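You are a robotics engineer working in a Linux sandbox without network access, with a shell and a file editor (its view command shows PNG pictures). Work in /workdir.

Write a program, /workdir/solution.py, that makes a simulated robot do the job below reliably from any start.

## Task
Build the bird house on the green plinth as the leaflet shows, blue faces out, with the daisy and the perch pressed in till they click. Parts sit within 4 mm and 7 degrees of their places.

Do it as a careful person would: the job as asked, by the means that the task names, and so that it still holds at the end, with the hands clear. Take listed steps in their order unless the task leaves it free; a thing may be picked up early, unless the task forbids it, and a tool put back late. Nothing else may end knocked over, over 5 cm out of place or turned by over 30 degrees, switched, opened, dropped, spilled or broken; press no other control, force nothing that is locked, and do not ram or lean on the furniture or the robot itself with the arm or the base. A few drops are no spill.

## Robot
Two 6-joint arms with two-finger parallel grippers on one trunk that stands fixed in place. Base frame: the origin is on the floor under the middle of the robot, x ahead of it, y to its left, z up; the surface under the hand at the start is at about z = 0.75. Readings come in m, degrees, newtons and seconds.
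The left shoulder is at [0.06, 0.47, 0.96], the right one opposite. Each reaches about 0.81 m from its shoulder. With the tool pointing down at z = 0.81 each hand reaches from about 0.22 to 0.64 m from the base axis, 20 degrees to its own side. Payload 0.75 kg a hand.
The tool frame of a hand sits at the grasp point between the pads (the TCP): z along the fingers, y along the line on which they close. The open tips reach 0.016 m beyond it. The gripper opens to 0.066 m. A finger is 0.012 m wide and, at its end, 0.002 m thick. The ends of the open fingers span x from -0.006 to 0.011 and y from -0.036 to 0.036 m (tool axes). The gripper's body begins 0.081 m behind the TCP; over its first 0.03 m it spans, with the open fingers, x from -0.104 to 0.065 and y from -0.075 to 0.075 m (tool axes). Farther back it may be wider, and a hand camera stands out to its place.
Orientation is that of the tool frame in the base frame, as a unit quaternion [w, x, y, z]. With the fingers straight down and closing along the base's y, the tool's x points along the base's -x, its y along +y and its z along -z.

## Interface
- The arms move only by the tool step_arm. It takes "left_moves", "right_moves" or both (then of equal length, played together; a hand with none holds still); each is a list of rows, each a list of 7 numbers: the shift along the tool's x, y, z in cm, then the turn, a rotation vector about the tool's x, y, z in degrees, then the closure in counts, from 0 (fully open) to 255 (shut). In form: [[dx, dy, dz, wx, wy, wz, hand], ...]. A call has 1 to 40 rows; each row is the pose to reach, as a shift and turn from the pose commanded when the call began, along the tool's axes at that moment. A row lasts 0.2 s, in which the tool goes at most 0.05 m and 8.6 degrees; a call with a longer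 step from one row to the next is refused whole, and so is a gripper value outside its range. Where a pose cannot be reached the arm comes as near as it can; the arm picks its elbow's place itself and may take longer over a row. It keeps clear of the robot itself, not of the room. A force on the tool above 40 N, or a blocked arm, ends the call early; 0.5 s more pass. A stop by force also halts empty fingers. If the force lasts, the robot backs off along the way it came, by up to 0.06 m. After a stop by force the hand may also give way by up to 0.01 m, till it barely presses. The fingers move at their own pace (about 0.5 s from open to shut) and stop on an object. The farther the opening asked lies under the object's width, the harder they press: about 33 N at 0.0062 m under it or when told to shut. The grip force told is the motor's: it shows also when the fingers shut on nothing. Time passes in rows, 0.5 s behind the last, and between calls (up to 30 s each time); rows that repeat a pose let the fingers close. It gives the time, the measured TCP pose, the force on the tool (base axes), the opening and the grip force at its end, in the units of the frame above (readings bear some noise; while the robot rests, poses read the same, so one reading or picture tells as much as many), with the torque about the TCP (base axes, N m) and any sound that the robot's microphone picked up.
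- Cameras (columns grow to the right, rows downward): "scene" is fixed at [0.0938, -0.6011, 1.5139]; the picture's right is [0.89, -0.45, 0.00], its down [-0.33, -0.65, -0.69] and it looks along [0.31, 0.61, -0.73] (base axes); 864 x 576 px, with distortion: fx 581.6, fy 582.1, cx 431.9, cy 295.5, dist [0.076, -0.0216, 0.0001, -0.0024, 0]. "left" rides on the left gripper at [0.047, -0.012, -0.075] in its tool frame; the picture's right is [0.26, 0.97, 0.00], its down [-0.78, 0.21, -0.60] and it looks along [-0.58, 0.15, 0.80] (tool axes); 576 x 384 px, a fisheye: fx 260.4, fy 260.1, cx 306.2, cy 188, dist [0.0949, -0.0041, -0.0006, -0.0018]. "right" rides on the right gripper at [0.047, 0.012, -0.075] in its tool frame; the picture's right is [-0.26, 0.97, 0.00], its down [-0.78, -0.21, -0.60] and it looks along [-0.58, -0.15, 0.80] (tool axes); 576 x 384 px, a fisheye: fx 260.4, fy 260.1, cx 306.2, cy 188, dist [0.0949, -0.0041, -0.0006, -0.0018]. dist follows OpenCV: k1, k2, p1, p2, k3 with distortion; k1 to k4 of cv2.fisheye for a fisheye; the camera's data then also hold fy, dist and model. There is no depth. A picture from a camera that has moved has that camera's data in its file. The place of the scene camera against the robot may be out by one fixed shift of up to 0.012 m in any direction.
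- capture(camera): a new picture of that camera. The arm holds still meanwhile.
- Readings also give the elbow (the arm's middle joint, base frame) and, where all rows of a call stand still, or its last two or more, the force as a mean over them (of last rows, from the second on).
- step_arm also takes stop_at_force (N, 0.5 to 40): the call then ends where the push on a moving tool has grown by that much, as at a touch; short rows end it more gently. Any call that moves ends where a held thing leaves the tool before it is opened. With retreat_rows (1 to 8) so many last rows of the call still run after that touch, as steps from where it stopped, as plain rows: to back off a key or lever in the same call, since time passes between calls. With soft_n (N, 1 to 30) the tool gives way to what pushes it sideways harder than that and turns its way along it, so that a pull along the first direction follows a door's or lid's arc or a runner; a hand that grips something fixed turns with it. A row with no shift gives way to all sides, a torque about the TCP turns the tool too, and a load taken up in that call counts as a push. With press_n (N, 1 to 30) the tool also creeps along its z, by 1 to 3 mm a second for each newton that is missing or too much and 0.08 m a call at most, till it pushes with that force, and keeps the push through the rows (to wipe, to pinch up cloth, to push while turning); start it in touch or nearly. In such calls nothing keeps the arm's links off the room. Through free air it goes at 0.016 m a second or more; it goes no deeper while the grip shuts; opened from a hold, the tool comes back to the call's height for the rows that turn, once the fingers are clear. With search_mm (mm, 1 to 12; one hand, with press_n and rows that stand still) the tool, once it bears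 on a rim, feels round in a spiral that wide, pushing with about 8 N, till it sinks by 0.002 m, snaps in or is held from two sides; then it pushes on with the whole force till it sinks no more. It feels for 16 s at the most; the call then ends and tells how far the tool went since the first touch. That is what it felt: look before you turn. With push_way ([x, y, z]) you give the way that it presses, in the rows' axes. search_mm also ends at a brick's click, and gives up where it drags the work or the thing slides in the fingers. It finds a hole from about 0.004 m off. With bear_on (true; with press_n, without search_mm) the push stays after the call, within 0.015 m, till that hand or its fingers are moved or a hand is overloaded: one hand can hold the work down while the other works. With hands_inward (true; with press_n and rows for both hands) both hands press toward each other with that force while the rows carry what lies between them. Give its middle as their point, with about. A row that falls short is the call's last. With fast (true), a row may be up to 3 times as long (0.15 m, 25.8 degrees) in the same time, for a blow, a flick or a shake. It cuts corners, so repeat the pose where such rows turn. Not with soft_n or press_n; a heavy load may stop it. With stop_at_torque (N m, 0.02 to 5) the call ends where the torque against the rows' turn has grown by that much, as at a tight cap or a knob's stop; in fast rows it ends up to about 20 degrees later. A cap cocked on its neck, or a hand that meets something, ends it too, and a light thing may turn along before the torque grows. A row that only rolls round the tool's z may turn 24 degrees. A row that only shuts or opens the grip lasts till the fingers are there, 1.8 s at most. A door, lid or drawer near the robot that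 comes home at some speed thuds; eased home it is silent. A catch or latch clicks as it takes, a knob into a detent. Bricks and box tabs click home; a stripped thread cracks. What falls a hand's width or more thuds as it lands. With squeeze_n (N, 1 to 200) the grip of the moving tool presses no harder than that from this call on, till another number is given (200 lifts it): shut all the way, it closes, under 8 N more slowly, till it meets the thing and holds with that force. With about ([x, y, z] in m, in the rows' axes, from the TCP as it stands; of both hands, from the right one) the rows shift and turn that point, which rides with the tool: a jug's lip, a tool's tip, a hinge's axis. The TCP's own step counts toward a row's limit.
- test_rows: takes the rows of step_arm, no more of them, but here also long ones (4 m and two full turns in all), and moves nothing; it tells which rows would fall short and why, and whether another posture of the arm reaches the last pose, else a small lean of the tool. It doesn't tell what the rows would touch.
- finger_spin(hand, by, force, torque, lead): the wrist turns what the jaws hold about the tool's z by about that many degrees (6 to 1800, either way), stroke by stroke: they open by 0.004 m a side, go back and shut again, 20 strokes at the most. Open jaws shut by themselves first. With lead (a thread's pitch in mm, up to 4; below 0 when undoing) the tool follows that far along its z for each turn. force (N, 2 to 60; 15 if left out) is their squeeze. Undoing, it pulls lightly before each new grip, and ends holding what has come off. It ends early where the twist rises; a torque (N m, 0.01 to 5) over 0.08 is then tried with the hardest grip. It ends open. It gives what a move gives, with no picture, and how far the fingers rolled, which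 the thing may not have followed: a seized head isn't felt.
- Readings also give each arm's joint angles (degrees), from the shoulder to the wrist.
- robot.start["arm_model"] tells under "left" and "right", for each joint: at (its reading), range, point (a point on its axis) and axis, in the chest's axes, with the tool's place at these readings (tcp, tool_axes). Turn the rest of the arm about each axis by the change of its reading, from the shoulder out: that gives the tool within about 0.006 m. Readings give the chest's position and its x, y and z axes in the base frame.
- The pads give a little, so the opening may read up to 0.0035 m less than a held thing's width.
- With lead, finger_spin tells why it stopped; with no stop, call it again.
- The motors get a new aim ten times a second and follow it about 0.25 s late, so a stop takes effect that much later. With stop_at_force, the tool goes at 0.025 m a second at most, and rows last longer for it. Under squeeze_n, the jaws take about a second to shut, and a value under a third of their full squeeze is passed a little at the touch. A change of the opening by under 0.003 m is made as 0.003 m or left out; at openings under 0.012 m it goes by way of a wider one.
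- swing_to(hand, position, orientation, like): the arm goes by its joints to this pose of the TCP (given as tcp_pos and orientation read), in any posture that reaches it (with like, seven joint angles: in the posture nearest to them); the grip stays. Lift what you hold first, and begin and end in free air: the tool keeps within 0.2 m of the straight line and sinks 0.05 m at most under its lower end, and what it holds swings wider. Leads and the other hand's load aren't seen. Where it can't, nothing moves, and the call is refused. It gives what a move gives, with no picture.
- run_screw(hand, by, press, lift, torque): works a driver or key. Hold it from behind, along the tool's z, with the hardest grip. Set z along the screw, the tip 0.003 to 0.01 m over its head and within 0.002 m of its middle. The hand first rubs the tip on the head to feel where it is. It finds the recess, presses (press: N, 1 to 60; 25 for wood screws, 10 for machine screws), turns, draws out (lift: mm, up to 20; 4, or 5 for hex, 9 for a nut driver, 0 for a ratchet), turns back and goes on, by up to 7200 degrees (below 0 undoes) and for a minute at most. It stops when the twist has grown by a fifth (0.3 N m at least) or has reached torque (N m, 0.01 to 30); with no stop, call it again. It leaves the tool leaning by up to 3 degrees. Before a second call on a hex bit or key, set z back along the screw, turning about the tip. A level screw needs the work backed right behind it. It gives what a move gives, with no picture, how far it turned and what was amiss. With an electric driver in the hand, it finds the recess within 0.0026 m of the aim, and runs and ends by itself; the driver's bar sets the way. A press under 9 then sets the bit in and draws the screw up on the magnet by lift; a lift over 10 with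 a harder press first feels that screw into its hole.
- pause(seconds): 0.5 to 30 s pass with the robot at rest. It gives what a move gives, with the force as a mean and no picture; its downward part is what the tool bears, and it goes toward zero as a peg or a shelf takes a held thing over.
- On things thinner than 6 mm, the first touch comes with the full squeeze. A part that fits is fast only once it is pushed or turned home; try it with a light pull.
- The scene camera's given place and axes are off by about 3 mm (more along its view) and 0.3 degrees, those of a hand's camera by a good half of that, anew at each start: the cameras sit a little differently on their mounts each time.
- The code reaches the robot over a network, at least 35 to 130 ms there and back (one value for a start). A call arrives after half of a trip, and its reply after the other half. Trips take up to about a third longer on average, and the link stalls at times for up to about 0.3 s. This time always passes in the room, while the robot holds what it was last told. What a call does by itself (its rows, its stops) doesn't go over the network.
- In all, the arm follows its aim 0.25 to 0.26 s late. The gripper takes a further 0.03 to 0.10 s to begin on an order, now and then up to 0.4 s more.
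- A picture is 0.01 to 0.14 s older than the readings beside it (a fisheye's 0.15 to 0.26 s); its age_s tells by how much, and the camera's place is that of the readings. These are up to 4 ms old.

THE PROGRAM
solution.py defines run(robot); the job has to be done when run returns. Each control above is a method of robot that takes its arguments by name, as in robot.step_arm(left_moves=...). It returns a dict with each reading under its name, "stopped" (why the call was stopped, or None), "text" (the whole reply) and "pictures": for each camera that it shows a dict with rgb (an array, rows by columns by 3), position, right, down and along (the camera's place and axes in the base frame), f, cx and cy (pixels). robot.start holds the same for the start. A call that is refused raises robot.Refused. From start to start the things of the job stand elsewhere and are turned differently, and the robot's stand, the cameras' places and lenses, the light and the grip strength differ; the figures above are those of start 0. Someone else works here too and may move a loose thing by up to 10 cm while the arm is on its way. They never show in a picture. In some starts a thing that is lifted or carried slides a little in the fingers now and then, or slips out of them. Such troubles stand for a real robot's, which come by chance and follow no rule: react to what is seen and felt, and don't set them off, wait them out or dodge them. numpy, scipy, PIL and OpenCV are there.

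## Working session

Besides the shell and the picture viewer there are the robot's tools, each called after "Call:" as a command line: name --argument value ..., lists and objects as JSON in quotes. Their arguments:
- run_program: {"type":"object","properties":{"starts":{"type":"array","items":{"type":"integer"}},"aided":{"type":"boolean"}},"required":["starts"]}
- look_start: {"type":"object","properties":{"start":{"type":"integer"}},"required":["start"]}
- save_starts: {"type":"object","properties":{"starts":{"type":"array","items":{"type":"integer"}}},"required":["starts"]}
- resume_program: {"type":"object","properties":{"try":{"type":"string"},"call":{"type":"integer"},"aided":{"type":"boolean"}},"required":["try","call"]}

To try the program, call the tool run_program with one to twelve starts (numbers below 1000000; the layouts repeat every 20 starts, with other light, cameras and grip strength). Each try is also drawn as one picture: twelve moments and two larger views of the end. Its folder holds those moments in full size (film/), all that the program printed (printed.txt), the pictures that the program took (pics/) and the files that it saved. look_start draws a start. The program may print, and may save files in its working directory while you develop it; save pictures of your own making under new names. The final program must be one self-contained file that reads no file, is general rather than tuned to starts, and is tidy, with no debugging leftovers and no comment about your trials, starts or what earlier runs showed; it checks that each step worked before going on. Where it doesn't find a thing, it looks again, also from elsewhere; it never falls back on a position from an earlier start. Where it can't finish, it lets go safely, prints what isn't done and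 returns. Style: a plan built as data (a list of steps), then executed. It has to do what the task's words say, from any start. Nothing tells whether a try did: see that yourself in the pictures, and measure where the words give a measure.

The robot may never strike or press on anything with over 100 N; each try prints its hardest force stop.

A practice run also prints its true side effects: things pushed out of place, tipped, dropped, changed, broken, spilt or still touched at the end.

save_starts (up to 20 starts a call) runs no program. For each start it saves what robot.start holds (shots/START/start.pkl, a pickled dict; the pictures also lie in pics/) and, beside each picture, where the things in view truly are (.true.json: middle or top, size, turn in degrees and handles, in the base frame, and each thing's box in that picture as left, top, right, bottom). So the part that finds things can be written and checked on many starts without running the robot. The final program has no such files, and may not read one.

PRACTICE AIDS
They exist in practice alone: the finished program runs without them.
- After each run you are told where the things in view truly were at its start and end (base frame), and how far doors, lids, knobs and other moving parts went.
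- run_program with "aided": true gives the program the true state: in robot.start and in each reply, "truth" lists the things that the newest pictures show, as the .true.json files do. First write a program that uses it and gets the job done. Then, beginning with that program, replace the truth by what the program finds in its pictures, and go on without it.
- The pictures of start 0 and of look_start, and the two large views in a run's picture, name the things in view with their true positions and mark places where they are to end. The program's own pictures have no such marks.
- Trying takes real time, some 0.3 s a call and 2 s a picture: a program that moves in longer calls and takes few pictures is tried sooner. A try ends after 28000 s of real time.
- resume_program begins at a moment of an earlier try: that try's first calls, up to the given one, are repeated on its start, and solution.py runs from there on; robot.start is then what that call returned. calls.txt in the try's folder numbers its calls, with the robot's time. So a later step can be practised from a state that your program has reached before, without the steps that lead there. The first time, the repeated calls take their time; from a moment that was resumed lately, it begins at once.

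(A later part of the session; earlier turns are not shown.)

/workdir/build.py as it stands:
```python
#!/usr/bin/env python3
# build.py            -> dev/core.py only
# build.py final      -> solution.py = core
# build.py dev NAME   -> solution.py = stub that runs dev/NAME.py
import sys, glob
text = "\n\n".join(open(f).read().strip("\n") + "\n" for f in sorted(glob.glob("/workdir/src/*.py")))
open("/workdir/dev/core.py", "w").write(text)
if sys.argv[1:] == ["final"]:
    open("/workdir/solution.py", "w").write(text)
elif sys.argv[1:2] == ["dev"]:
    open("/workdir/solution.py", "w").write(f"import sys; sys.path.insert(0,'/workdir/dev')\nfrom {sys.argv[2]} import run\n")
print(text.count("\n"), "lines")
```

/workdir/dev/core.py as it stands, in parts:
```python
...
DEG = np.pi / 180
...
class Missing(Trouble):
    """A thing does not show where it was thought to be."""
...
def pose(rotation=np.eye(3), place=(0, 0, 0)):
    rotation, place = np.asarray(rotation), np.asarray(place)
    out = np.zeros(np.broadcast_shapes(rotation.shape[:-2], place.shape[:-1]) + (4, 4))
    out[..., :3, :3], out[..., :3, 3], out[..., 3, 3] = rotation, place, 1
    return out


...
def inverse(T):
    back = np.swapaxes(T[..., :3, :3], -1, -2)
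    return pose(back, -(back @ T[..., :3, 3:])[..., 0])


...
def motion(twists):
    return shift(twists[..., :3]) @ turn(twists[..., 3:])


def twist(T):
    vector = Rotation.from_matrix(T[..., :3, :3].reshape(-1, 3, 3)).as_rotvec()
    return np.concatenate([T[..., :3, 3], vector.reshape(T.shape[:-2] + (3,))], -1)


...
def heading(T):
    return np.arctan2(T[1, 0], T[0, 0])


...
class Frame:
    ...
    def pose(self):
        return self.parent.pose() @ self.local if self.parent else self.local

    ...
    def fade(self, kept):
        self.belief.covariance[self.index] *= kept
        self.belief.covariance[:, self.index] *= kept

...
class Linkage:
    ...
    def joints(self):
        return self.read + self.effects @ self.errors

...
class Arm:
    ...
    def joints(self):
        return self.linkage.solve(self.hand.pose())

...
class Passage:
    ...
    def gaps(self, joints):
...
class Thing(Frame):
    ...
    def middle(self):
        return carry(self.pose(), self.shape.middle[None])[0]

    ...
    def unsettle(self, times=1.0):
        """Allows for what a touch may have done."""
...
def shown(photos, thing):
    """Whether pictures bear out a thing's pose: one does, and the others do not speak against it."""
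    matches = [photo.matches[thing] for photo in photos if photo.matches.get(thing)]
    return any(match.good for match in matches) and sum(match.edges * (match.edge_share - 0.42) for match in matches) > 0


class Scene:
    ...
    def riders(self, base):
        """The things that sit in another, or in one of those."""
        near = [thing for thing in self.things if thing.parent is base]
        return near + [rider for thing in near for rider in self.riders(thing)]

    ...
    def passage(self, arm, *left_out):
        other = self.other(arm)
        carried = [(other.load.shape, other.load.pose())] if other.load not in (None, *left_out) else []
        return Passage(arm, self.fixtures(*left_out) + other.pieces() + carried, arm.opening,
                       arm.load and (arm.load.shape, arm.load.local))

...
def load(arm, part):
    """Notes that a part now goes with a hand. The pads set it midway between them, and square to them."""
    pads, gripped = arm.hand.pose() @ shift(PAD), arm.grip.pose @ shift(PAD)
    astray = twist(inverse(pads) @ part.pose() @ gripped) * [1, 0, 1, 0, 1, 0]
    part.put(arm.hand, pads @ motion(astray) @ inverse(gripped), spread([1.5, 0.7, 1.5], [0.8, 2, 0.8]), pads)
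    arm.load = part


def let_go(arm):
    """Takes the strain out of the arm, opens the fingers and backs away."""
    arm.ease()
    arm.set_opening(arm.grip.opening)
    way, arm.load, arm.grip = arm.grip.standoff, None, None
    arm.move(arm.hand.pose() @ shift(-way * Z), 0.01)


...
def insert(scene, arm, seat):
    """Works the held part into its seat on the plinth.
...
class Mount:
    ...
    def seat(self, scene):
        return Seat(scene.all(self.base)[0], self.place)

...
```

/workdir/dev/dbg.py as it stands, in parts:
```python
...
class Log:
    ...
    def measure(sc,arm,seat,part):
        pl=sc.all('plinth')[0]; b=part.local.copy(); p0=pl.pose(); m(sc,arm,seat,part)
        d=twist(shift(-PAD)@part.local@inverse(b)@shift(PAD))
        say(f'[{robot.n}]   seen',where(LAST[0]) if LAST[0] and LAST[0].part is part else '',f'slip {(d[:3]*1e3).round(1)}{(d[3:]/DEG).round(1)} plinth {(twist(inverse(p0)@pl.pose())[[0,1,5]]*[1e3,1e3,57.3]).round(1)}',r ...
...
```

```bash
cd /workdir; cat src/60_arm.py src/65_planning.py; cat dev/stress.py
```

```text
# ------------------------------------------------------------------------------------ moving an arm

JOINT_STIFFNESS = np.array([66, 280, 280, 62, 140, 50])
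FRICTION_LAG = np.array([0.11, 0.28, 0.13, 0.11, 0.11, 0.14]) * DEG
LAG_PER_TORQUE = 0.068 * DEG
SAG_PER_TORQUE = np.array([0, 0.145, 0.125, 0.75, 0.2, 0]) * DEG
MODEL_ERROR = spread(0.7, 0.15)
LONGEST_LEAD = 0.064
PAD_GIVE = 1.1 * MM
PAD = np.array([3, 0, 6]) * MM


class Arm:
    """One arm: its readings, its command, and the estimated frames of its hand and camera.

    The joints are springs with friction. Commands lead the way by what the friction holds back, and
    lie beyond the wanted pose by what it takes to push.
    """

    def __init__(self, scene, name):
        self.scene, self.name, belief, start = scene, name, scene.belief, scene.robot.start
        self.linkage = Linkage(belief, np.add(start["arm_model"][name]["point"][1], start["chest position"]))
        self.hand = Frame(belief, self.linkage, SAME, MODEL_ERROR)
        self.cast = None
        self.lens = View(start["pictures"][name], np.zeros(2))
        self.closure = 0
        self.load, self.grip = None, None
        self.adrift = True
        self.trim = np.zeros(6)
        self.note(start)
        self.command = self.reading
        mount = inverse(self.reading) @ camera_reading(start["pictures"][name])
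        self.camera = Frame(belief, self.hand, mount, spread([1.2, 1.2, 2.2], 0.2))

    def note(self, reply):
        """Takes in a reply's readings. What was learnt of the hand's local error fades as it travels."""
        before, self.reply = self.linkage.read, reply
        self.reading = pose(Rotation.from_quat(np.roll(reply[f"{self.name}_orientation"], -1)).as_matrix(),
                            reply[f"{self.name}_tcp_pos"])
        self.opening, self.force = reply[f"{self.name}_width"], np.array(reply[f"{self.name}_ft_force"])
        self.linkage.note(self.reading)
        travel = length(self.linkage.read - before)
        kept = np.exp(-travel / (40 * DEG)) * (0.97 if travel > 0.3 * DEG else 0.998)
        self.trim *= kept ** 2
        self.hand.local = motion(kept * twist(self.hand.local))
        self.hand.fade(kept)
        self.hand.loosen(MODEL_ERROR * np.sqrt(1 - kept ** 2))

    def joints(self):
        return self.linkage.solve(self.hand.pose())

    def empty(self):
        return self.opening < 2 * MM

    def pieces(self):
        return self.linkage.pieces(self.joints(), self.opening)

    def anchor(self):
        """Makes the commanded pose a known one; rows count from it. In a tight spot that has to wait."""
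        self.command, self.adrift = self.linkage.tool(self.holding(self.linkage.read)), True
        quaternion = np.roll(Rotation.from_matrix(self.command[:3, :3]).as_quat(), 1)
        with suppress(Trouble):
            self.scene.call("swing_to", hand=self.name, position=self.command[:3, 3].tolist(),
                            orientation=quaternion.tolist(), like=self.reply[f"{self.name}_joint angles"])
            self.adrift = False

    def send(self, aims, **options):
        """Commands joint angles, a row each, with rows added where the steps are too long."""
        if not np.isfinite(aims).all():
            raise Trouble(f"the {self.name} arm does not reach that far")
        poses = [self.command]
        for T in self.linkage.tool(np.array(aims)):
            way, angle = apart(poses[-1], T)
            poses += list(between(poses[-1], T, int(max(way / 0.048, angle / (8.4 * DEG))) + 1))
        for chunk in np.array_split(poses[1:], (len(poses) + 19) // 21):
            steps = twist(inverse(self.command) @ chunk)
            rows = np.c_[steps[:, :3] * 100, steps[:, 3:] / DEG].tolist()
            self.scene.call("step_arm", **{f"{self.name}_moves": [[*row, self.closure] for row in rows]}, **options)
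            self.command = chunk[-1]
            if self.reply["stopped"] or "out of reach" in self.reply["text"]:
                reason = self.reply["stopped"] or "out of reach"
                for arm in self.scene.arms:
                    arm.anchor()
                raise Trouble(f"the {self.name} arm was held up: {reason}")
            if self.load and self.empty():
                raise Trouble(f"the {self.load.kind} slipped out of the fingers")

    def to_readings(self, joints):
        """What the joints will read when they truly stand so."""
        joints = self.linkage.solve(self.linkage.tool(joints) @ inverse(self.hand.local))
        return joints - self.linkage.excess(joints - self.linkage.excess(joints))

    def holding(self, readings):
        """The command that holds the joints at these readings."""
        return readings - SAG_PER_TORQUE * self.linkage.weight(readings) + self.trim

    def give(self, joints, force, point):
        """How far the command has to lie beyond the joints for a force at a point."""
        give = self.linkage.screws(joints).T @ np.r_[force, np.cross(point, force)] / JOINT_STIFFNESS
        most = LONGEST_LEAD / max(0.56, length((point - self.linkage.shoulder)[:2]))
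        return give.clip(-most, most)

    def follow(self, joints, push=0.0, relax=True):
        """Goes through true joint angles, a row each, and comes to rest. A push is given as from give."""
        wanted = self.to_readings(joints)
        lag, aims = np.zeros(6), []
        for q, step in zip(wanted, np.diff(wanted, axis=0, prepend=[self.linkage.read])):
            most = FRICTION_LAG + LAG_PER_TORQUE * np.abs(self.linkage.weight(q))
            lag = np.clip(lag + 12 * step, -most, most)
            aims.append(self.holding(q) + lag)
        aims = np.array(aims) + push
        self.send([*aims, aims[-1], aims[-1], *([self.holding(wanted[-1])] if relax else [])])
        return wanted[-1] - self.linkage.read

    def line(self, T, step=0.015):
        """True joint angles along the straight way to a hand pose."""
        way, angle = apart(self.hand.pose(), T)
        return self.linkage.solve(between(self.hand.pose(), T, int(max(way, angle * 0.15) / step) + 1))

    def move(self, T, step=0.015, within=np.inf, point=PAD):
        """Goes straight to a hand pose, and corrects until a point of the hand is near enough or meets something."""
        free, left = self.force, self.follow(self.line(T, step))
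        for _ in range(4):
            short, = carry(T, point[None]) - carry(self.hand.pose(), point[None])
            if length(short) < within:
                break
            if (free - self.force) @ unit(short) > 10:
                return self.ease()
            self.trim += 0.7 * np.clip(left, -0.4 * DEG, 0.4 * DEG)
            left = self.follow(self.line(T))

    def press(self, poses, force):
        """Moves the load through poses, pushing with a force at its foot."""
        joints = self.linkage.solve(np.array(poses) @ inverse(self.load.local))
        pushes = [self.give(q, force, T[:3, 3]) for q, T in zip(joints, poses)]
        self.follow(joints, np.array(pushes), relax=False)

    def bear(self, force):
        """Pushes with the pads from where the hand is."""
        joints = self.joints()
        self.follow(np.array([joints] * 2), self.give(joints, force, carry(self.hand.pose(), PAD[None])[0]), relax=False)

    def ease(self):
        """Stops pushing: the command goes to where the arm is."""
        self.send([self.holding(self.linkage.read)] * 2)

    def set_opening(self, opening):
        self.closure = int(np.clip(round(255 * (1 - opening / WIDEST)), 0, 255))
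        self.send([self.linkage.solve(self.command)] * 4)
# ---------------------------------------------------------------------------------- clear passages

FAR = 0.032
TABLE = Shape(500).block(rectangle(700, 0, 1000, 2400), -150, 0).done()
UNSEEN = Shape(500).block(rectangle(700, 0, 1000, 2400), 700, 940).block(rectangle(900, 0, 700, 2400), 700, 1050).done()
STREWN = Shape(500).block(rectangle(700, 0, 1000, 2400), 700, 778).done()
PEDESTAL = Shape(200).block(rectangle(-15, 0, 150, 150), -400, -20).done()
TRUNK = Shape(500).block(rectangle(0, 0, 390, 2000), 0, 855).done()


def clearance(movers, obstacles, least=-2 * MM):
    """The gap, from about least up to FAR, between (shape, stack of poses) pairs and (shape, pose) pairs."""
    count = max(len(poses) for _, poses in movers)
    gaps = np.full(count, FAR)
    for (shape, poses), (obstacle, T) in product(movers, obstacles):
        relative = np.broadcast_to(inverse(T) @ poses, (count, 4, 4))
        coarse = max(0, shape.spacing - 6) * 0.4 * MM
        rough = obstacle.distance(carry(relative, shape.middle[None]))[:, 0] - shape.radius - coarse
        near = np.nonzero((rough < gaps) & (gaps > least))[0]
        for part in np.array_split(near, len(near) // 200 + 1):
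            points = carry(relative[part], shape.skin)
            close = length(points - obstacle.middle) < obstacle.radius + FAR
            distances = np.full(close.shape, FAR + coarse)
            distances[close] = obstacle.distance(points[close])
            gaps[part] = np.minimum(gaps[part], distances.min(1, initial=np.inf) - coarse)
    return gaps


def strain(joints):
    """How awkward postures are; infinite outside the working range."""
    room = np.nan_to_num(np.minimum(joints - LOWEST, HIGHEST - joints), nan=-1)
    cost = np.exp(-np.abs(room) / (12 * DEG)).sum(-1) + 0.3 * np.nan_to_num(joints[..., 3]) ** 2
    return np.where((room > 0).all(-1), cost, np.inf)


class Passage:
    """The room that one arm has among obstacles. A load is a (shape, pose in the hand) pair."""

    def __init__(self, arm, obstacles, opening, load=None):
        self.linkage, self.obstacles, self.opening, self.load = arm.linkage, obstacles, opening, load

    def gaps(self, joints):
        gaps = np.full(len(joints), -np.inf)
        able = np.isfinite(joints).all(1)
        if able.any():
            *hand, wrist, lower, upper = self.linkage.pieces(joints[able], (self.opening * np.ones(len(joints)))[able])
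            if self.load:
                hand.append((self.load[0], hand[0][1] @ self.load[1]))
            gaps[able] = np.min([clearance([*hand, wrist, lower], [*self.obstacles, (TRUNK, SAME)]),
                                 clearance(hand, [lower]) + 0.012,
                                 clearance(hand, [upper, (PEDESTAL, shift(self.linkage.shoulder))]) - 0.002], axis=0)
        return gaps

    def steps(self, start, end, way=0.035, angle=7.5 * DEG):
        """Joint angles from start to end, without start, so that the tool's steps stay short."""
        poses = self.linkage.tool(np.linspace(start, end, 9))
        ways, angles = apart(poses[:-1], poses[1:])
        return np.linspace(start, end, int(8 * max(ways.max() / way, angles.max() / angle)) + 2)[1:]

    def way_out(self, joints):
        """The joint angles along the straight way that gets out of a tight spot best, from these on."""
        T, ways = self.linkage.tool(joints), []
        for direction in unit(np.array([*product((0, 1, -1), repeat=3)][1:])) @ T[:3, :3].T:
            line = self.linkage.solve(shift(np.outer(np.arange(9) * 0.008, direction)) @ T)
            gaps = self.gaps(line)
            gaps[~np.logical_and.accumulate(gaps > gaps[0] - MM)] = -np.inf
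            ways.append((gaps.max() + 0.01 * direction[2], line[:gaps.argmax() + 1]))
        return max(ways, key=lambda way: way[0])[1]

    def route(self, start, end, dice):
        """A clear way from one posture to another, or None."""
        if not np.isfinite(end).all():
            return None
        if (way := self.direct_route(start, end, dice)) is None:
            out, back = self.way_out(start), self.way_out(end)
            if (way := self.direct_route(out[-1], back[-1], dice)) is not None:
                return np.r_[out, way, back[::-1]]
        return way

    def direct_route(self, start, end, dice, margin=0.018):
        """A clear way in joint space, straight or by way of one or two other postures."""
        ends = self.gaps(np.array([start, end]))

        def clear(*corners):
            joints = np.concatenate([self.steps(a, b, 0.015, 4 * DEG) for a, b in zip(corners, corners[1:])])
            near = [gap - 2 * MM + 0.03 * length(joints - q) for gap, q in zip(ends, (start, end))]
            return (self.gaps(joints) > np.minimum(margin, np.minimum(*near))).all()

        def detours(q, scatter):
            lifted = self.linkage.solve(shift(np.outer([0.05, 0.1, 0.16], Z)) @ self.linkage.tool(q))
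            joints = np.r_[lifted, q + dice.normal(size=(60, 6)) * scatter * DEG]
            joints = joints[np.isfinite(strain(joints))]
            return joints[self.gaps(joints) > margin]

        def corners():
            yield start, end
            for scatter in (15, 30, 50):
                middles = np.r_[detours((start + end) / 2, scatter), detours(start, scatter), detours(end, scatter)]
                middles = middles[np.argsort(length(middles - start) + length(middles - end))]
                from_start, to_end = [], []
                for q in middles[:40]:
                    leaves, arrives = clear(start, q), clear(q, end)
                    if leaves and arrives:
                        yield start, q, end
                    from_start += [q] * int(leaves)
                    to_end += [q] * int(arrives)
                yield from ((start, a, b, end) for a, b in product(from_start[:6], to_end[:6]))

        for way in corners():
            if clear(*way):
                return np.concatenate([self.steps(a, b) for a, b in zip(way, way[1:])])
        return None
"""stress.py SEED0 SEED1: whole plan on a kinematic stand-in from saved after-survey states, with noise. Finds planning dead ends."""
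import sys,re,time,os; sys.path[:0]=['/workdir/dev','/workdir/tmp']; os.chdir('/workdir')
from ov import *
import core, traceback
from types import SimpleNamespace as NS
RUNS={}
for run in sorted(glob.glob('runs/04[689]_*')+glob.glob('runs/05[0-9]_*')):
    if glob.glob(run+'/state0.pkl'):
        m=re.search(r'=== \[(\d+)\] \d+s step 1 ',open(run+'/out.txt').read())
        if m: RUNS.setdefault(int(run.split('start')[1])%20,[]).append((run,int(m[1])))
LOG=[]; G=NS(step='',rng=None,calls=0,verbose=False)
def note(*a):
    LOG.append(f'{G.step}:'+' '.join(map(str,a)))
    if G.verbose: print(LOG[-1],flush=True)
def who():
    f=sys._getframe(2); out=[]
    while f and len(out)<3:
        if f.f_code.co_name not in('follow','send','move','go','f','<lambda>','press','wiggle'): out.append(f.f_code.co_name)
        f=f.f_back
    return '<'.join(out)
def setq(s,q):
    s.command=s.linkage.tool(q); r=q+SAG_PER_TORQUE*s.linkage.weight(q)-s.trim; s.reading=s.linkage.tool(r); s.linkage.note(s.reading)
def send(s,aims,**o):
    aims=np.array(aims); G.calls+=1
    if not np.isfinite(aims).all(): raise Trouble(f'the {s.name} arm does not reach that far')
    q0=s.joints(); setq(s,aims[-1])
    s.opening=float(s.grip.width-PAD_GIVE) if s.grip and s.closure==255 else WIDEST*(1-s.closure/255)
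    true=aims+(s.joints()-aims[-1]); sc=s.scene
    if length(true[-1]-q0)>.3*DEG:
        over=np.maximum(LOWEST-true,true-HIGHEST).max(0)/DEG
        if over.max()>6: note('RANGE',s.name,who(),over.argmax(),round(over.max()))
        o_=sc.other(s); hp=s.linkage.pieces(true,np.full(len(true),s.opening))[:5]; near=s.hand.pose()[:3,3]
        for name,obs in [(t.kind,[(t.shape,t.pose())]) for t in sc.things if t.known and t is not s.load and t is not G.held.get(s)]+[('trunk',[(TRUNK,SAME)]),('arm',o_.pieces()),('table',[(TABLE,sc.table.pose())])]:
            g=clearance(hp,obs,-FAR).min()
            if g<-4*MM: note('HIT',s.name,name,round(g*1e3),who())
Arm.send=send; Arm.anchor=lambda s:setattr(s,'adrift',False); Scene.call=lambda *a,**k:None
fo=Arm.follow; Arm.follow=lambda s,j,push=0.,relax=True: fo(s,j,0.,True)
Arm.bear=lambda s,f:None
def observe(sc,arms,doubtful=()):
    out=[]
    for arm in arms:
        p=Photo(sc,arm,arm.lens); out.append(p)
        for t in {e for d in doubtful for e in(*d.bases(),d)}:
            n=len(arm.lens.outline(t.shape,inverse(arm.camera.pose())@t.pose(),sc.screens(arm,t),2 if t.shape.round else 4)[0])
            p.matches[t]=NS(good=n>=22,edges=n,edge_share=.9) if n>=16 else None
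    return out
Scene.observe=observe; core.left_behind=lambda *a:False
def press_home(sc,e): e.arm.move(e.target(0)@inverse(e.part.local)); sc.clicks+=1
core.press_home=press_home
ld=core.load
def load_(arm,part):
    ld(arm,part)
    if part.kind!='plinth':
        e=motion(G.rng.normal(size=6)*spread([1.3,.1,1.2],[.4,1.5,.4])*(3 if G.rng.random()<.04 else 1)); part.local=shift(PAD)@e@shift(-PAD)@part.local
core.load=load_
pi=core.pinch
def pinch_(sc,arm,part,grip): G.held[arm]=part; pi(sc,arm,part,grip)
core.pinch=pinch_
tp=core.turn_plinth
def turn_(sc):
    tp(sc); pl,=sc.all('plinth'); T=pl.pose(); r=G.rng
    pl.local=inverse(sc.table.pose())@shift([*r.normal(size=2)*.004,0])@T@turn(Z,r.normal(-1.5,2.2)*DEG); T=pl.pose()
    G.stand=f'({T[0,3]:.3f} {T[1,3]:+.3f} {heading(T)/DEG:.0f})'; G.sig.append(G.stand)
PLAN[1].work=turn_
wt=core.way_from_table
def wt_(sc,parts,track):
    w=wt(sc,parts,track)
    if w.cost>(22 if parts[0].kind in SNAPPING else 9): G.sig.append(f'{parts[0].kind[:5]}={w.cost:.0f}')
    return w
core.way_from_table=wt_
ho=core.hand_over
def ho_(sc,w): G.sig.append(w.part.kind[:2]+'>'); ho(sc,w)
core.hand_over=ho_
for C in (Chore,Mount):
    def do(s,sc,o=C.do):
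        G.step=PLAN.index(s)
        try: o(s,sc)
        except Exception as e:
            note('!!!',e if isinstance(e,Trouble) else traceback.format_exc()); G.fails+=1; save(sc,f'tmp/stress/{G.seed}_{G.fails}.pkl')
            if G.fails>3: raise SystemExit
            raise
    C.do=do
core.print=lambda *a:None
def disturb(sc,r):
    for t in sc.all('leaflet'): t.local=t.local@motion(r.normal(size=6)*spread(5,1.5)*[1,1,0,0,0,1])
    if r.random()<.5: return ''
    kind=r.choice(['roof','daisy','perch','perch','left board','plinth']); t,=sc.all(kind); T=t.pose(); riders=sc.riders(t)
    others=[(o.shape,o.pose()) for o in sc.things if o.known and o is not t and o not in riders]
    for _ in range(60):
        a=r.uniform(0,7); d=r.uniform(.025,.1); M=shift([d*np.cos(a),d*np.sin(a),0])@T
        base=[b for b in sc.all('right board') if t.kind in RESTS and b.shape.distance(carry(inverse(b.pose()),t.middle()[None]*[1,1,0]+.755*Z))[0]<0]
        mid=carry(M,t.shape.middle[None])
        if base and base[0].shape.distance(carry(inverse(base[0].pose()),mid*[1,1,0]+.755*Z))[0]>0: continue
        if mid[0,0]>.27+t.shape.size*.4 and clearance([(t.shape,(shift(3*MM*Z)@M)[None])],others,-FAR)[0]>1.5*MM:
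            t.local=inverse(t.parent.pose())@M; return f'{kind} moved {d*np.cos(a)*1e3:.0f},{d*np.sin(a)*1e3:.0f}'
    return ''
def one(seed):
    r=G.rng=np.random.default_rng(seed); G.seed=seed; n=seed%20; run,k=RUNS[n][r.integers(len(RUNS[n]))]
    sc=state(run,k); sc.dice=np.random.default_rng(seed); LOG.clear(); G.fails=0; G.sig=[]; G.held={}; G.calls=0; t0=time.process_time()
    for t in sc.things: t.agreement=1.; t.homes=[]
    for a in sc.arms: a.hand.local=SAME; a.trim=np.zeros(6); setq(a,a.holding(a.linkage.read))
    moved=disturb(sc,r); done={PLAN[0]}
    try: execute(sc,done); G.step='end'; stand_back(sc)
    except SystemExit: pass
    left=[PLAN.index(s) for s in PLAN if s not in done or not s.holds(sc)]
    print(seed,f'L{n}',moved,*G.sig,'FAILED '+str(left) if left else 'ok',f'{time.process_time()-t0:.0f}s',*['\n      '+l for l in list(dict.fromkeys(LOG))[:8]],flush=True)
if __name__=='__main__':
    os.makedirs('tmp/stress',exist_ok=True)
    for seed in range(int(sys.argv[1]),int(sys.argv[2]),int(sys.argv[3]) if sys.argv[3:] else 1): one(seed)
```

```bash
cd /workdir; pkill -f stress.py; cp -r src tmp/src_1430; cat > tmp/e.py <<'EOF'
import sys; sys.path.insert(0,'tmp'); from ed import sub
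sub('70','''def shown(photos, thing):
    """Whether pictures bear out a thing's pose: one does, and the others do not speak against it."""
    matches = [photo.matches[thing] for photo in photos if photo.matches.get(thing)]
''','''def shown(photos, *things):
    """Whether pictures bear out the pose of things that go together: one fit does, and the rest do not speak against it."""
    matches = [photo.matches[thing] for photo, thing in product(photos, things) if photo.matches.get(thing)]
''')
sub('80','''    for thing in [plinth, *(thing for thing in scene.things if thing.parent is plinth)]:
        thing.unsettle()
''','''    for thing in [plinth, *(thing for thing in scene.things if thing.parent is plinth)]:
        thing.sink_back()
        thing.unsettle()
''')
sub('80','''    for thing in (seat.base, part):
        if not shown(photos, thing):
            raise Missing(thing)
''','''    for things in ([seat.base, *scene.riders(seat.base)], [part]):
        if not shown(photos, *things):
            raise Missing(things[0])
''')
EOF
python3 tmp/e.py; cat src/30_vision.py | sed -n 95,243p; cat dev/full.py dev/dbg.py | head -120
```

```text
        counts = np.diff(np.floor(np.cumsum(span * (rim | crease)) / gap), prepend=0).astype(int)
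        edges = np.repeat(np.arange(len(counts)), counts)
        part = (np.arange(len(edges)) - (np.cumsum(counts) - counts)[edges] + 0.5) / counts[edges]
        points = shape.start[edges] + (shape.end - shape.start)[edges] * part[:, None]
        seen = self.visible(carry(M, points), screens + [(shape, M, -0.3 * MM)])
        return points[seen], edges[seen]

    def patches(self, shape, M, screens):
        """The visible spots' pixels and paints."""
        front = (unit(inverse(M)[:3, 3] - shape.spots) * shape.spot_normals).sum(1) > 0.2
        points = carry(M, shape.spots[front])
        seen = self.visible(points, screens + [(shape, M, -0.3 * MM)])
        return self.cells(self.project(points[seen])), shape.colours[front][seen]

    def offsets(self, pixels, normals, stripe, reach):
        """How far along its normal each point lies from the likeliest edge, and that edge's weight."""
        steps = np.arange(-np.ceil(reach) - 2, np.ceil(reach) + 2.1, 0.5)
        profile = 0
        for side in (-1.3, 0, 1.3):
            grid = (pixels + side * normals[:, ::-1] * [1, -1])[:, None] + steps[:, None] * normals[:, None]
            profile = profile + cv2.remap(self.tones, np.float32(grid), None, cv2.INTER_LINEAR,
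                                          borderMode=cv2.BORDER_REPLICATE) / 3
        slope = length(profile[:, 5:-1] + profile[:, 4:-2] - profile[:, 2:-4] - profile[:, 1:-5]) / 2
        groove = profile[:, :-6, 0] + profile[:, 6:, 0] - 2 * profile[:, 3:-3, 0]
        strength = np.where(stripe[:, None], groove, slope)
        before, here, after, steps = strength[:, :-2], strength[:, 1:-1], strength[:, 2:], steps[4:-4]
        peaks = (here > before) & (here >= after) & (here > 5)
        liking = peaks * np.minimum(here, 25) * np.exp(-(steps / reach) ** 2)
        best = np.arange(len(pixels)), liking.argmax(1)
        bend = np.minimum(before[best] - 2 * here[best] + after[best], -1e-6)
        offset = steps[best[1]] + 0.25 * (before[best] - after[best]) / bend
        return offset * peaks[best], np.minimum(here[best] / 20, 1) * peaks[best]

    def fit(self, shape, M, expected, covariance, screens, reaches, gap=4):
        """Moves a shape from pose M onto the picture's edges, weighing what was expected of it."""
        prior = np.linalg.inv(covariance)
        for reach in reaches:
            points, edges = self.outline(shape, M, screens, gap)
            if len(points) < 8:
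                return Match(M, 0 * prior, np.zeros(6), len(points), 0, 0, 0)
            pixels = self.project(carry(M, points))
            moves = np.stack([self.project(carry(M, points + 1e-5 * e)) - pixels for e in (X, Y, Z)], -1) / 1e-5
            along = unit((moves @ (shape.end - shape.start)[edges, :, None])[..., 0])
            normals = along[:, ::-1] * [1, -1]
            across = (normals[:, None] @ moves)[:, 0]
            rows = np.c_[across, np.cross(points, across) * [1, 1, not shape.round]]
            offset, weight = self.offsets(pixels, normals, shape.kind[edges] == STRIPE, reach)
            shared = 0.15 ** 2 + (0.08 * MM * length(across)) ** 2
            alike = len(edges) / 2 if shape.size < 0.04 else np.bincount(edges)[edges]
            weight = weight / (0.35 ** 2 + alike * shared)
            astray, step = twist(inverse(expected) @ M), np.zeros(6)
            for tolerance in reach * np.array([0.8, 0.4, 0.25, 0.25]):
                trust = weight / (1 + ((offset - rows @ step) / tolerance) ** 2) ** 2
                information, gradient = rows.T @ (rows * trust[:, None]), rows.T @ (trust * offset)
                step = np.linalg.solve(information + prior, gradient - prior @ astray)
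            M = M @ motion(step)
        hits = (weight > 0) * np.exp(-((offset - rows @ step) / 1.1) ** 4)
        share = np.average(hits, weights=np.bincount(edges)[edges] ** -0.5)
        cells, colours = self.patches(shape, M, screens)
        colour = self.paints[(colours, *cells)].mean() if len(colours) >= 3 else 0.5
        astray = twist(inverse(expected) @ M)
        score = (share + 0.6 * colour - 0.75) * np.sqrt(len(hits)) - 0.03 * astray @ prior @ astray
        return Match(M, information, gradient - information @ step, len(hits), share, colour, score)

    def depth_map(self, screens):
        """The distance to the nearest screen, for every fourth pixel."""
        grid = np.stack(np.meshgrid(*(np.arange(2, n, 4.0) for n in self.size)), -1)
        rays = self.rays(grid).reshape(-1, 3)
        depth = np.where(self.shows(grid).ravel(), np.inf, 0)
        for shape, M, grown in screens:
            local, middle = inverse(M), carry(M, shape.middle[None])[0]
            near = length(rays * np.maximum(rays @ middle, 0)[:, None] - middle) < shape.radius + grown
            met = shape.depth(local[:3, 3], rays[near] @ local[:3, :3].T, grown)
            depth[near] = np.minimum(depth[near], met)
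        return depth.reshape(grid.shape[:2])

    def edge_maps(self):
        """For eight directions, how plainly an edge runs across that direction near each pixel."""
        if self.slopes is None:
            smooth = cv2.GaussianBlur(self.tones, (0, 0), 1)
            dx, dy = cv2.Sobel(smooth, -1, 1, 0) / 4, cv2.Sobel(smooth, -1, 0, 1) / 4
            slopes = np.array([length(dx * c + dy * s) for c, s in np.float32(circle(0, 0, 1, 16)[:8])])
            top = slopes.max(0) + 1e-3
            self.slopes = np.array([cv2.GaussianBlur((s / top) ** 6 * np.minimum(top / 15, 1), (0, 0), 1.5)
                                    for s in slopes])
            self.slopes -= 0.5 * self.slopes.mean(0)
        return self.slopes

    def rate(self, shape, poses, depth, spots, marks):
        """A quick score for each of many poses, from so many of the spots and edges that face the camera."""
        eyes = inverse(poses)[:, :3, 3]

        def facing(points, normals):
            return eyes @ normals.T > (points * normals).sum(1)

        def drawn(weights, count):
            total = np.cumsum(weights + 1e-9).reshape(weights.shape)
            aims = total[:, -1:] - (weights + 1e-9).sum(1, keepdims=True) * (np.arange(count) + 0.5) / count
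            return np.searchsorted(total.ravel(), aims) % weights.shape[1]

        def look_up(points):
            points = carry(poses, points).astype(np.float32)
            pixels = self.project(points)
            v, u = self.cells(pixels)
            return pixels, (v, u), self.shows(pixels) & (length(points) < depth[v // 4, u // 4] + 4 * MM)

        some = np.random.default_rng(0).permutation(len(shape.spots))[:4 * spots]
        pick = some[drawn(facing(shape.spots[some], shape.spot_normals[some]), spots)]
        _, cells, seen = look_up(shape.spots[pick])
        score = np.where(seen, self.paints[(shape.colours[pick], *cells)], 0.4).mean(1)
        if not marks:
            return score
        spans = shape.end - shape.start
        one, two = facing(shape.start, shape.normal_1), facing(shape.start, shape.normal_2)
        pick = drawn(((one != two) + 0.5 * (one & two & (shape.kind == SHARP))) * np.sqrt(length(spans)), marks)
        points = shape.start[pick] + spans[pick] * (np.arange(marks)[:, None] * 0.618 % 0.8 + 0.1)
        pixels, cells, seen = look_up(points)
        along = look_up(points + 3e-4 * unit(spans)[pick])[0] - pixels
        direction = np.rint(np.arctan2(along[..., 0], -along[..., 1]) * 8 / np.pi).astype(int) % 8
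        return 0.6 * score + 1.5 * np.where(seen, self.edge_maps()[(direction, *cells)], 0.1).mean(1)


def shortlist(shape, poses, sights, count, gap, scatter=None):
    """The best few of many poses, a gap apart from one another. A sight is (view, base in camera, screens).

    Scatter takes poses and gives others near them, by which the best ones are bettered.
    """
    depths = [view.depth_map(screens) for view, _, screens in sights]

    def scores(poses, *effort):
        return np.concatenate([sum(view.rate(shape, eye @ chunk, depth, *effort) for (view, eye, _), depth in zip(sights, depths))
                               for chunk in np.array_split(poses, len(poses) // 2000 + 1)])

    while len(poses) > 2500:
        marks = min(60, 800000 // len(poses))
        ranking = np.argsort(-scores(poses, max(6, marks // 2), marks * (marks >= 8)))
        poses = poses[ranking[:min(70000, len(poses) // 5)]]
    poses = poses[np.argsort(-scores(poses, 40, 80))]
    corners = carry(poses, shape.middle + 0.6 * shape.size * np.r_[np.eye(3), -np.eye(3)])
    chosen = []
    while len(poses) and len(chosen) < count:
        chosen.append(poses[0])
        other = length(corners - corners[0]).max(1) > gap
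        poses, corners = poses[other], corners[other]
    chosen = np.array(chosen)
    for _ in range(2 if scatter else 0):
        near = np.concatenate([chosen[:, None], scatter(np.repeat(chosen, 60, 0)).reshape(-1, 60, 4, 4)], 1)
        chosen = near[np.arange(len(near)), scores(near.reshape(-1, 4, 4), 24, 60).reshape(len(near), -1).argmax(1)]
    return chosen
from dbg import *
STATE,STOP_=None,99
def run(robot): whole(robot,STATE,STOP_)
import pickle, numpy as np, cv2
from core import *
np.set_printoptions(precision=2,suppress=True,linewidth=200)
def load(run):
    f=open(run+'/log.pkl','rb'); L=[]
    while True:
        try: L.append(pickle.load(f))
        except (EOFError,pickle.UnpicklingError): return L
class Fake:
    def __init__(s,start): s.start=start
def wire(im,view,shape,M,col,sc):
    for pl in shape.solids:
        V=[]
        from itertools import combinations
        n=len(pl)
        if n>16: continue
        for c in combinations(range(n),3):
            A=pl[list(c),:3]
            if abs(np.linalg.det(A))>1e-4:
                p=np.linalg.solve(A,-pl[list(c),3])
                if (pl[:,:3]@p+pl[:,3]).max()<1e-6: V.append((p,set(np.nonzero(abs(pl[:,:3]@p+pl[:,3])<1e-6)[0])))
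        for (p,a),(q,b) in combinations(V,2):
            if len(a&b)>=2:
                P=carry(M,np.linspace(p,q,30))
                if P[:,2].min()>-0.02: cv2.polylines(im,[np.int32(((view.project(P)+.5)*sc-.5)*8)],False,col,1,cv2.LINE_AA,3)
def overlay(scene,view,arm,sc=2,things=None,hands=False):
    im=cv2.resize(np.uint8(view.rgb[...,::-1]),None,fx=sc,fy=sc,interpolation=cv2.INTER_CUBIC)
    eye=inverse(arm.camera.pose())
    for t in things or scene.things:
        if not t.known: continue
        M=eye@t.pose(); P,_=view.outline(t.shape,M,scene.screens(arm,t),gap=3)
        for u in view.project(carry(M,P)): cv2.circle(im,tuple(np.int32(((u+.5)*sc-.5)*8).tolist()),5,(0,0,255),-1,cv2.LINE_AA,3)
    if hands:
        for a in scene.arms:
            for sh,T in (a.pieces()[1:3] if a is arm else a.pieces()): wire(im,view,sh,eye@T,(0,255,0),sc)
    return im
def P(x,y,z,yaw): return shift([x,y,z])@turn(Z,yaw*DEG)
def setup0(scene):
    flat=spread([1,1,.05],[.02,.02,.5])
    def add(k,par,T,s): t=scene.add(k); t.put(par,T,s); return t
    pl=add('plinth',None,P(.429,.044,.75,-77),flat); bl=add('left board',None,P(.423,.336,.75,-84),flat); br=add('right board',None,P(.432,-.233,.75,-90),flat)
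    for (x,y),yaw in zip(POST_RACK,(0,90,0,-90)): add('post',bl,bl.pose()@P(x*MM,y*MM,.013,yaw),spread(.3,.7))
    for (x,y),k in zip(PANEL_RACK,('wall','wall','drilled gable','plain gable')): add(k,bl,bl.pose()@P(x*MM,y*MM,.013,0),spread(.5,[2.5,.2,.5]))
    for x,y in FENCE_RACK: add('fence',br,br.pose()@P(x*MM,y*MM,.013,0),spread(.5,[2.5,.2,.5]))
    add('roof',br,P(.452,-.173,.759,-90),flat); add('daisy',br,P(.364,-.285,.759,-90),flat*[1,1,1,1,1,20])
    add('perch',br,P(.351,-.373,.767,79+180)@turn(X,90*DEG)@shift([0,0,-.0245]),spread(1,[1,1,0.1]))
def replay(L,scene,cb):
    for i,(n,kw,r) in enumerate(L):
        if 'left_tcp_pos' in r and i:
            for a in scene.arms: a.note(r)
        for a in scene.arms:
            if a.name in r['pictures']: cb(i,a,View(r['pictures'][a.name],a.cast),r['pictures'][a.name])
class Log:
    def __init__(s,robot): s.robot=robot; s.start=robot.start; s.Refused=robot.Refused; s.hook=lambda r:0; s.f=open('log.pkl','wb'); pickle.dump(('start',{},robot.start),s.f); s.n=0
    def __getattr__(s,n):
        def f(**kw):
            r=getattr(s.robot,n)(**kw); s.n+=1; pickle.dump((n,kw,{**r,'pictures':{}}),s.f); s.f.flush(); s.hook(r)
            for line in r['text'].split('\n'):
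                if any(w in line for w in('sound','click','thud','stopped','heard','out of reach')): say(f'[{s.n}] >>>',line)
            return r
        return f
import core, time, traceback, sys
OUT=[None]
def say(*a):
    if OUT[0] is None: OUT[0]=open('out.txt','w')
    print(*a,file=OUT[0],flush=True)
def report(sc):
    for t in sc.things:
        if t.known:
            T=t.pose(); say(f'  {t.kind:14s}',(t.middle()*1e3).round(1),f'yaw {heading(T)/DEG:.1f} z-axis',T[:3,2].round(2))
def trace(robot):
    o=Scene.observe
    def observe(s,arms,doubtful=()):
        P_=o(s,arms,doubtful)
        for p in P_: say(f'[{robot.n}] {p.arm.name[0]} pic',' '.join(f"{t.kind.replace(' ','')[:6]}:{m.edges}/{m.edge_share:.2f}{'' if m.good else f'!{m.colour_share:.1f}'}" for t,m in p.matches.items() if m and m.edges>14))
        return P_
    Scene.observe=observe
    se=core.search
    def search(sc,t,*a,**k):
        t0=time.time(); r=se(sc,t,*a,**k); say(f'[{robot.n}] search {t.kind} {time.time()-t0:.0f}s',[(round(float(s),1),len(f),(carry(f[0],t.shape.middle[None])[0]*1e3).round().tolist()) for s,f in r[:3]]); return r
    core.search=search
def save(sc,name):
    robot=sc.robot; sc.robot=None
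    pickle.dump(sc,open(name,'wb')); sc.robot=robot
def resume(robot,name):
    robot=Log(robot); trace(robot); sc=pickle.load(open(name,'rb')); sc.robot=robot
    for t in sc.things: t.shape=SHAPES[t.kind]; t.agreement=getattr(t,'agreement',1.); t.homes=getattr(t,'homes',[])
    sc.clicks=getattr(sc,'clicks',0)
    for a in sc.arms:
        a.adrift=getattr(a,'adrift',False); a.force=np.array(a.reply[a.name+'_ft_force'])
        if a.grip and not hasattr(a.grip,'standoff'): g=a.grip; a.grip=Grip(g.pose,g.width,g.opening,.045,0.)
    import re; robot.n=int(re.findall(r'state(\d+)',name)[0]); return sc
def rel(T):
    t=twist(T); return f'{(t[:3]*1e3).round(2)}mm {(t[3:]/DEG).round(2)}deg'
def snap(sc,arm,name,things=None):
    p,=sc.observe([arm]); cv2.imwrite(f'{name}.png',overlay(sc,p.view,arm,things=things)); return p
GAB=at(0,-35,26)
SEATS=[('post',at(-50,65,6,-90)),('post',at(50,65,6,180)),('post',at(-50,-35,6,0)),('post',at(50,-35,6,90)),
('wall',at(-50,15,26,-90)),('wall',at(50,15,26,90)),('plain gable',at(0,65,26,180)),('drilled gable',GAB),
('perch',GAB@at(0,2,25)@UPRIGHT),('daisy',GAB@at(0,2,70)@UPRIGHT),('fence',at(-56,-71,6)),('fence',at(56,-71,6)),('roof',at(0,15,108.5))]
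def where(e):
    M=inverse(e.target(0))@e.part.pose(); p=(carry(M,e.corner[None])[0]-e.corner)*1e3; p[2]-=e.fit.depth
    return f'{p.round(1)}{(twist(M)[3:]/DEG).round(1)}'.replace('  ',' ').replace('[ ','[')
def trace_fit(robot,detail=False):
    def wrap(name):
        o=getattr(Entry,name)
        def f(s,*a,**k):
            r=o(s,*a,**k); LAST[0]=s; say(f'[{robot.n}]   {name}',s.sides[:2] if name=='hover' else '',where(s)); return r
        setattr(Entry,name,f)
    for n in ('hover','enter','rock','push_home')+(('press',) if detail else ()): wrap(n)
    pr=Arm.press
    def press(s,poses,force):
        pr(s,poses,force)
        if length(force)>5.9 and s.load.kind in SNAPPING:
            R=LAST[0].target(0)[:3,:3]; o=s.scene.other(s)
            say(f'[{robot.n}]    F {length(force):.0f}',where(LAST[0]),(s.reply[s.name+'_ft_force']@R).round(0),(o.reply[o.name+'_ft_force']@R).round(0),(o.hand.pose()[:3,3]@R*1e3).round(1))
    Arm.press=press
```

```bash
cd /workdir; cat > tmp/e.py <<'EOF'
import sys; sys.path.insert(0,'tmp'); from ed import sub
sub('70','''    homes are the seats that it may drop into, beginning with the one that it was taken from.
    """
''','''    homes are the seats that it may drop into, beginning with the one that it was taken from. Once it is
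    fitted, its rest is the pose that it should have on its base.
    """
''')
sub('70','''        self.known, self.agreement, self.homes = False, 1.0, []
''','''        self.known, self.agreement, self.homes, self.rest = False, 1.0, [], None
''')
sub('70','''        self.known, self.agreement = True, 1.0
''','''        self.known, self.agreement, self.rest = True, 1.0, None
''')
sub('70','''    def unsettle(self, times=1.0):
''','''    def sink_back(self, kept=0.9):
        """A fitted part has only so much play. What was learnt of it fades toward its rest."""
        if self.rest is not None:
            self.local = self.rest @ motion(kept * twist(inverse(self.rest) @ self.local))
            self.fade(kept)

    def unsettle(self, times=1.0):
''')
sub('80','''    let_go(arm)
    measure(scene, arm, seat, part)
''','''    part.rest = seat.local
    let_go(arm)
    measure(scene, arm, seat, part)
''')
EOF
python3 tmp/e.py; sed -i "s/t.homes=getattr(t,'homes',\[\])/t.homes=getattr(t,'homes',[]); t.rest=getattr(t,'rest',None)/" dev/dbg.py; cat tmp/ov.py; ./build.py; ls tmp/stress; cat go.sh
```

```text
import sys,glob,json; sys.path.insert(0,'dev')
from dbg import *
from PIL import Image
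def pics(run):
    calls=[int(l.split()[0]) for l in open(run+'/calls.txt') if l.split()[-1]=='capture']
    fs=sorted((f for f in glob.glob(run+'/pics/*.png') if '/000_' not in f),key=lambda f:int(f.split('/')[-1].split('_')[0]))
    assert len(fs)<=len(calls),(len(fs),len(calls)); calls=calls[-len(fs):] if glob.glob(run+'/state0.pkl')==[] else calls
    return dict(zip(calls,fs))
def pic(f):
    j=json.load(open(f[:-4]+'.json')); j['rgb']=np.array(Image.open(f).convert('RGB')); return j
def state(run,n):
    sc=pickle.load(open(f'{run}/state{n}.pkl','rb'))
    for t in sc.things: t.shape=SHAPES[t.kind]
    return sc
if __name__=='__main__':
    # ov.py RUN STATE [crop x0 y0 x1 y1]: overlays on the last picture of each camera before that state
    run=glob.glob('runs/'+sys.argv[1]+'*')[0]; n=int(sys.argv[2]); Pm=pics(run); sc=state(run,n); out=[]
    for arm in sc.arms:
        k=max(k for k in Pm if k<=n and arm.name in Pm[k].split('/')[-1]); print(k,Pm[k])
        out.append(overlay(sc,View(pic(Pm[k]),arm.cast),arm,sc=1.5))
    cv2.imwrite('tmp/a.jpg',np.hstack(out))
2505 lines
16_1.pkl
16_2.pkl
16_3.pkl
16_4.pkl
19_1.pkl
19_2.pkl
33_1.pkl
33_2.pkl
33_3.pkl
33_4.pkl
40_1.pkl
5_1.pkl
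5_2.pkl
#!/bin/bash
# go.sh [STOP]  |  go.sh RUNDIRPREFIX CALL [STOP] : whole run from the start / from a saved state, stopping before step STOP
if [ -z "$2" ]; then v="None,${1:-99}"; else v="'$(ls -d /workdir/runs/$1*)/state$2.pkl',${3:-99}"; fi
sed -i "s#^STATE,STOP_=.*#STATE,STOP_=$v#" /workdir/dev/full.py
cd /workdir && ./build.py dev full && python3 -c "
import sys; sys.path.insert(0,'dev'); import full"
```

```bash
cd /workdir; sed -i 's/    for t in sc.things: t.shape=SHAPES\[t.kind\]$/    for t in sc.things: t.shape=SHAPES[t.kind]; t.rest=getattr(t,"rest",None)/' tmp/ov.py; cat > tmp/b1.py <<'EOF'
import sys; sys.path[:0]=['dev','tmp']
from stress import *
for name in sys.argv[1:]:
    sc=pickle.load(open(f'tmp/stress/{name}.pkl','rb'))
    print(name)
    for t in sc.things:
        t.rest=None
        if t.kind in('perch','roof','daisy','plinth','right board','lamp','fence','leaflet'): print('  ',t.kind,(t.middle()*1e3).round(),round(heading(t.pose())/DEG),t.pose()[:3,2].round(2),type(t.parent).__name__)
    for a in sc.arms: print('  ',a.name,(a.joints()/DEG).round(),a.load and a.load.kind,a.grip and (a.grip.width,a.grip.cost), sc.passage(a).gaps(a.joints()[None]))
EOF
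OMP_NUM_THREADS=1 python3 tmp/b1.py 16_1 16_2 33_1 40_1; cat tmp/a5.py
```

```text
16_1
   plinth [386.  -9. 763.] 5 [0. 0. 1.] Frame
   roof [ 400. -256.  810.] 90 [-0. -0.  1.] Frame
   right board [ 337. -335.  762.] -89 [ 0. -0.  1.] Frame
   fence [ 343. -435.  795.] -90 [ 0.   -0.01  1.  ] Thing
   fence [ 396. -434.  795.] -89 [ 0.01 -0.    1.  ] Thing
   leaflet [ 601. -274.  882.] -90 [0. 0. 1.] Frame
   lamp [ 548. -624.  800.] -90 [0. 0. 1.] Frame
   daisy [ 269. -387.  768.] 0 [ 0.01 -0.    1.  ] Frame
   perch [ 313. -440.  796.] -5 [-0.09 -1.   -0.01] Frame
   left [  0. -32. 128.  -0.  70.  -0.] None None [0.03]
   right [-20.   7. 151.  66.  35.  12.] perch (np.float64(0.0112), 4.0) [0.01]
16_2
   plinth [386.  -9. 763.] 5 [0. 0. 1.] Frame
   roof [ 400. -256.  810.] 90 [-0. -0.  1.] Frame
   right board [ 337. -335.  762.] -89 [ 0. -0.  1.] Frame
   fence [ 343. -435.  795.] -90 [ 0.   -0.01  1.  ] Thing
   fence [ 396. -434.  795.] -89 [ 0.01 -0.    1.  ] Thing
   leaflet [ 601. -274.  882.] -90 [0. 0. 1.] Frame
   lamp [ 548. -624.  800.] -90 [0. 0. 1.] Frame
   daisy [ 269. -387.  768.] 0 [ 0.01 -0.    1.  ] Frame
   perch [ 313. -440.  796.] -5 [-0.09 -1.   -0.01] Frame
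   left [  0. -32. 128.  -0.  70.  -0.] None None [0.03]
   right [-20.   7. 151.  66.  35.  12.] perch (np.float64(0.0112), 4.0) [0.01]
33_1
   plinth [352. 123. 763.] -11 [0. 0. 1.] Frame
   roof [ 368. -120.  809.] 93 [ 0.   -0.01  1.  ] Frame
   right board [ 351. -180.  762.] -87 [-0.  0.  1.] Frame
   fence [ 362. -279.  794.] -87 [-0. -0.  1.] Thing
   fence [ 414. -276.  794.] -87 [ 0. -0.  1.] Thing
   leaflet [ 585. -137.  882.] -90 [0. 0. 1.] Frame
   lamp [ 549. -478.  800.] -90 [0. 0. 1.] Frame
   daisy [ 306. -253.  768.] 14 [-0. -0.  1.] Frame
   perch [ 384. -160.  767.] -86 [-1.   -0.07 -0.03] Frame
   left [-59.  15.  88.  12.  67. -52.] None None [0.03]
   right [39. 31. 74. 55. 57. 84.] None None [0.03]
40_1
   plinth [367.  42. 762.] -17 [0. 0. 1.] Frame
   roof [ 453. -177.  809.] 90 [-0.   -0.04  1.  ] Frame
   right board [ 432. -237.  760.] -91 [-0.  0.  1.] Frame
   fence [ 436. -337.  793.] -91 [-0.  0.  1.] Thing
   fence [ 489. -338.  792.] -91 [-0. -0.  1.] Thing
   leaflet [ 662. -190.  880.] -91 [0. 0. 1.] Frame
   lamp [ 597. -529.  798.] -91 [0. 0. 1.] Frame
   daisy [ 363. -288.  766.] 45 [ 0. -0.  1.] Frame
   perch [ 349. -377.  766.] -99 [-0.99  0.15  0.04] Frame
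   left [-45.   8.  89.  -1.  61. -30.] plain gable (np.float64(0.006), 4.0) [0.02]
   right [  36.   33.   78.   59.   60. -104.] None None [0.03]
import sys,re,time; sys.path[:0]=['.','dev','tmp']
from ov import *
import core
run=glob.glob('runs/'+sys.argv[1]+'*')[0]; t=open(run+'/out.txt').read(); n=int(re.search(r'=== \[(\d+)\] \d+s step 10 ',t)[1])
sc=state(run,n); st=PLAN[10]; seat=st.seat(sc); track=rising(seat.pose(),0,.0025,.017); G=GRIPS['perch']; part,=sc.all('perch')
L,R=sc.arms; needs=seating_needs(sc,part,track); rng=np.random.default_rng(1)

m=core.meeting; C=[]
def meeting(*a): r=m(*a); C.append(np.isfinite(r[0])); return r
core.meeting=meeting
for r in range(len(G.width)):
    g=G[r,0]; z=(g.pose@np.r_[TIP,1])[2]*1e3; lean=np.degrees(np.arccos(-g.pose[2,2]))
    if abs(z-18)>1 or lean<85: continue
    out=[]
    for k in range(5):
        L.load=part; L.grip=replace(g,cost=0.); e=motion(rng.normal(size=6)*spread([1.5,.2,1.5],[1,3,1])*(k>0))
        part.put(L.hand,L.hand.pose()@shift(PAD)@e@shift(-PAD)@inverse(g.pose),spread(.1,.1)); C.clear()
        w=way_from_hand(sc,L,track); out.append(f'{w.cost:.0f}({sum(C)}/{len(C)})'+(desc(w.next_grip)[:3]+desc(w.next_grip)[-3:] if w.next_grip else ''))
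    print(desc(g),*out,flush=True)
```

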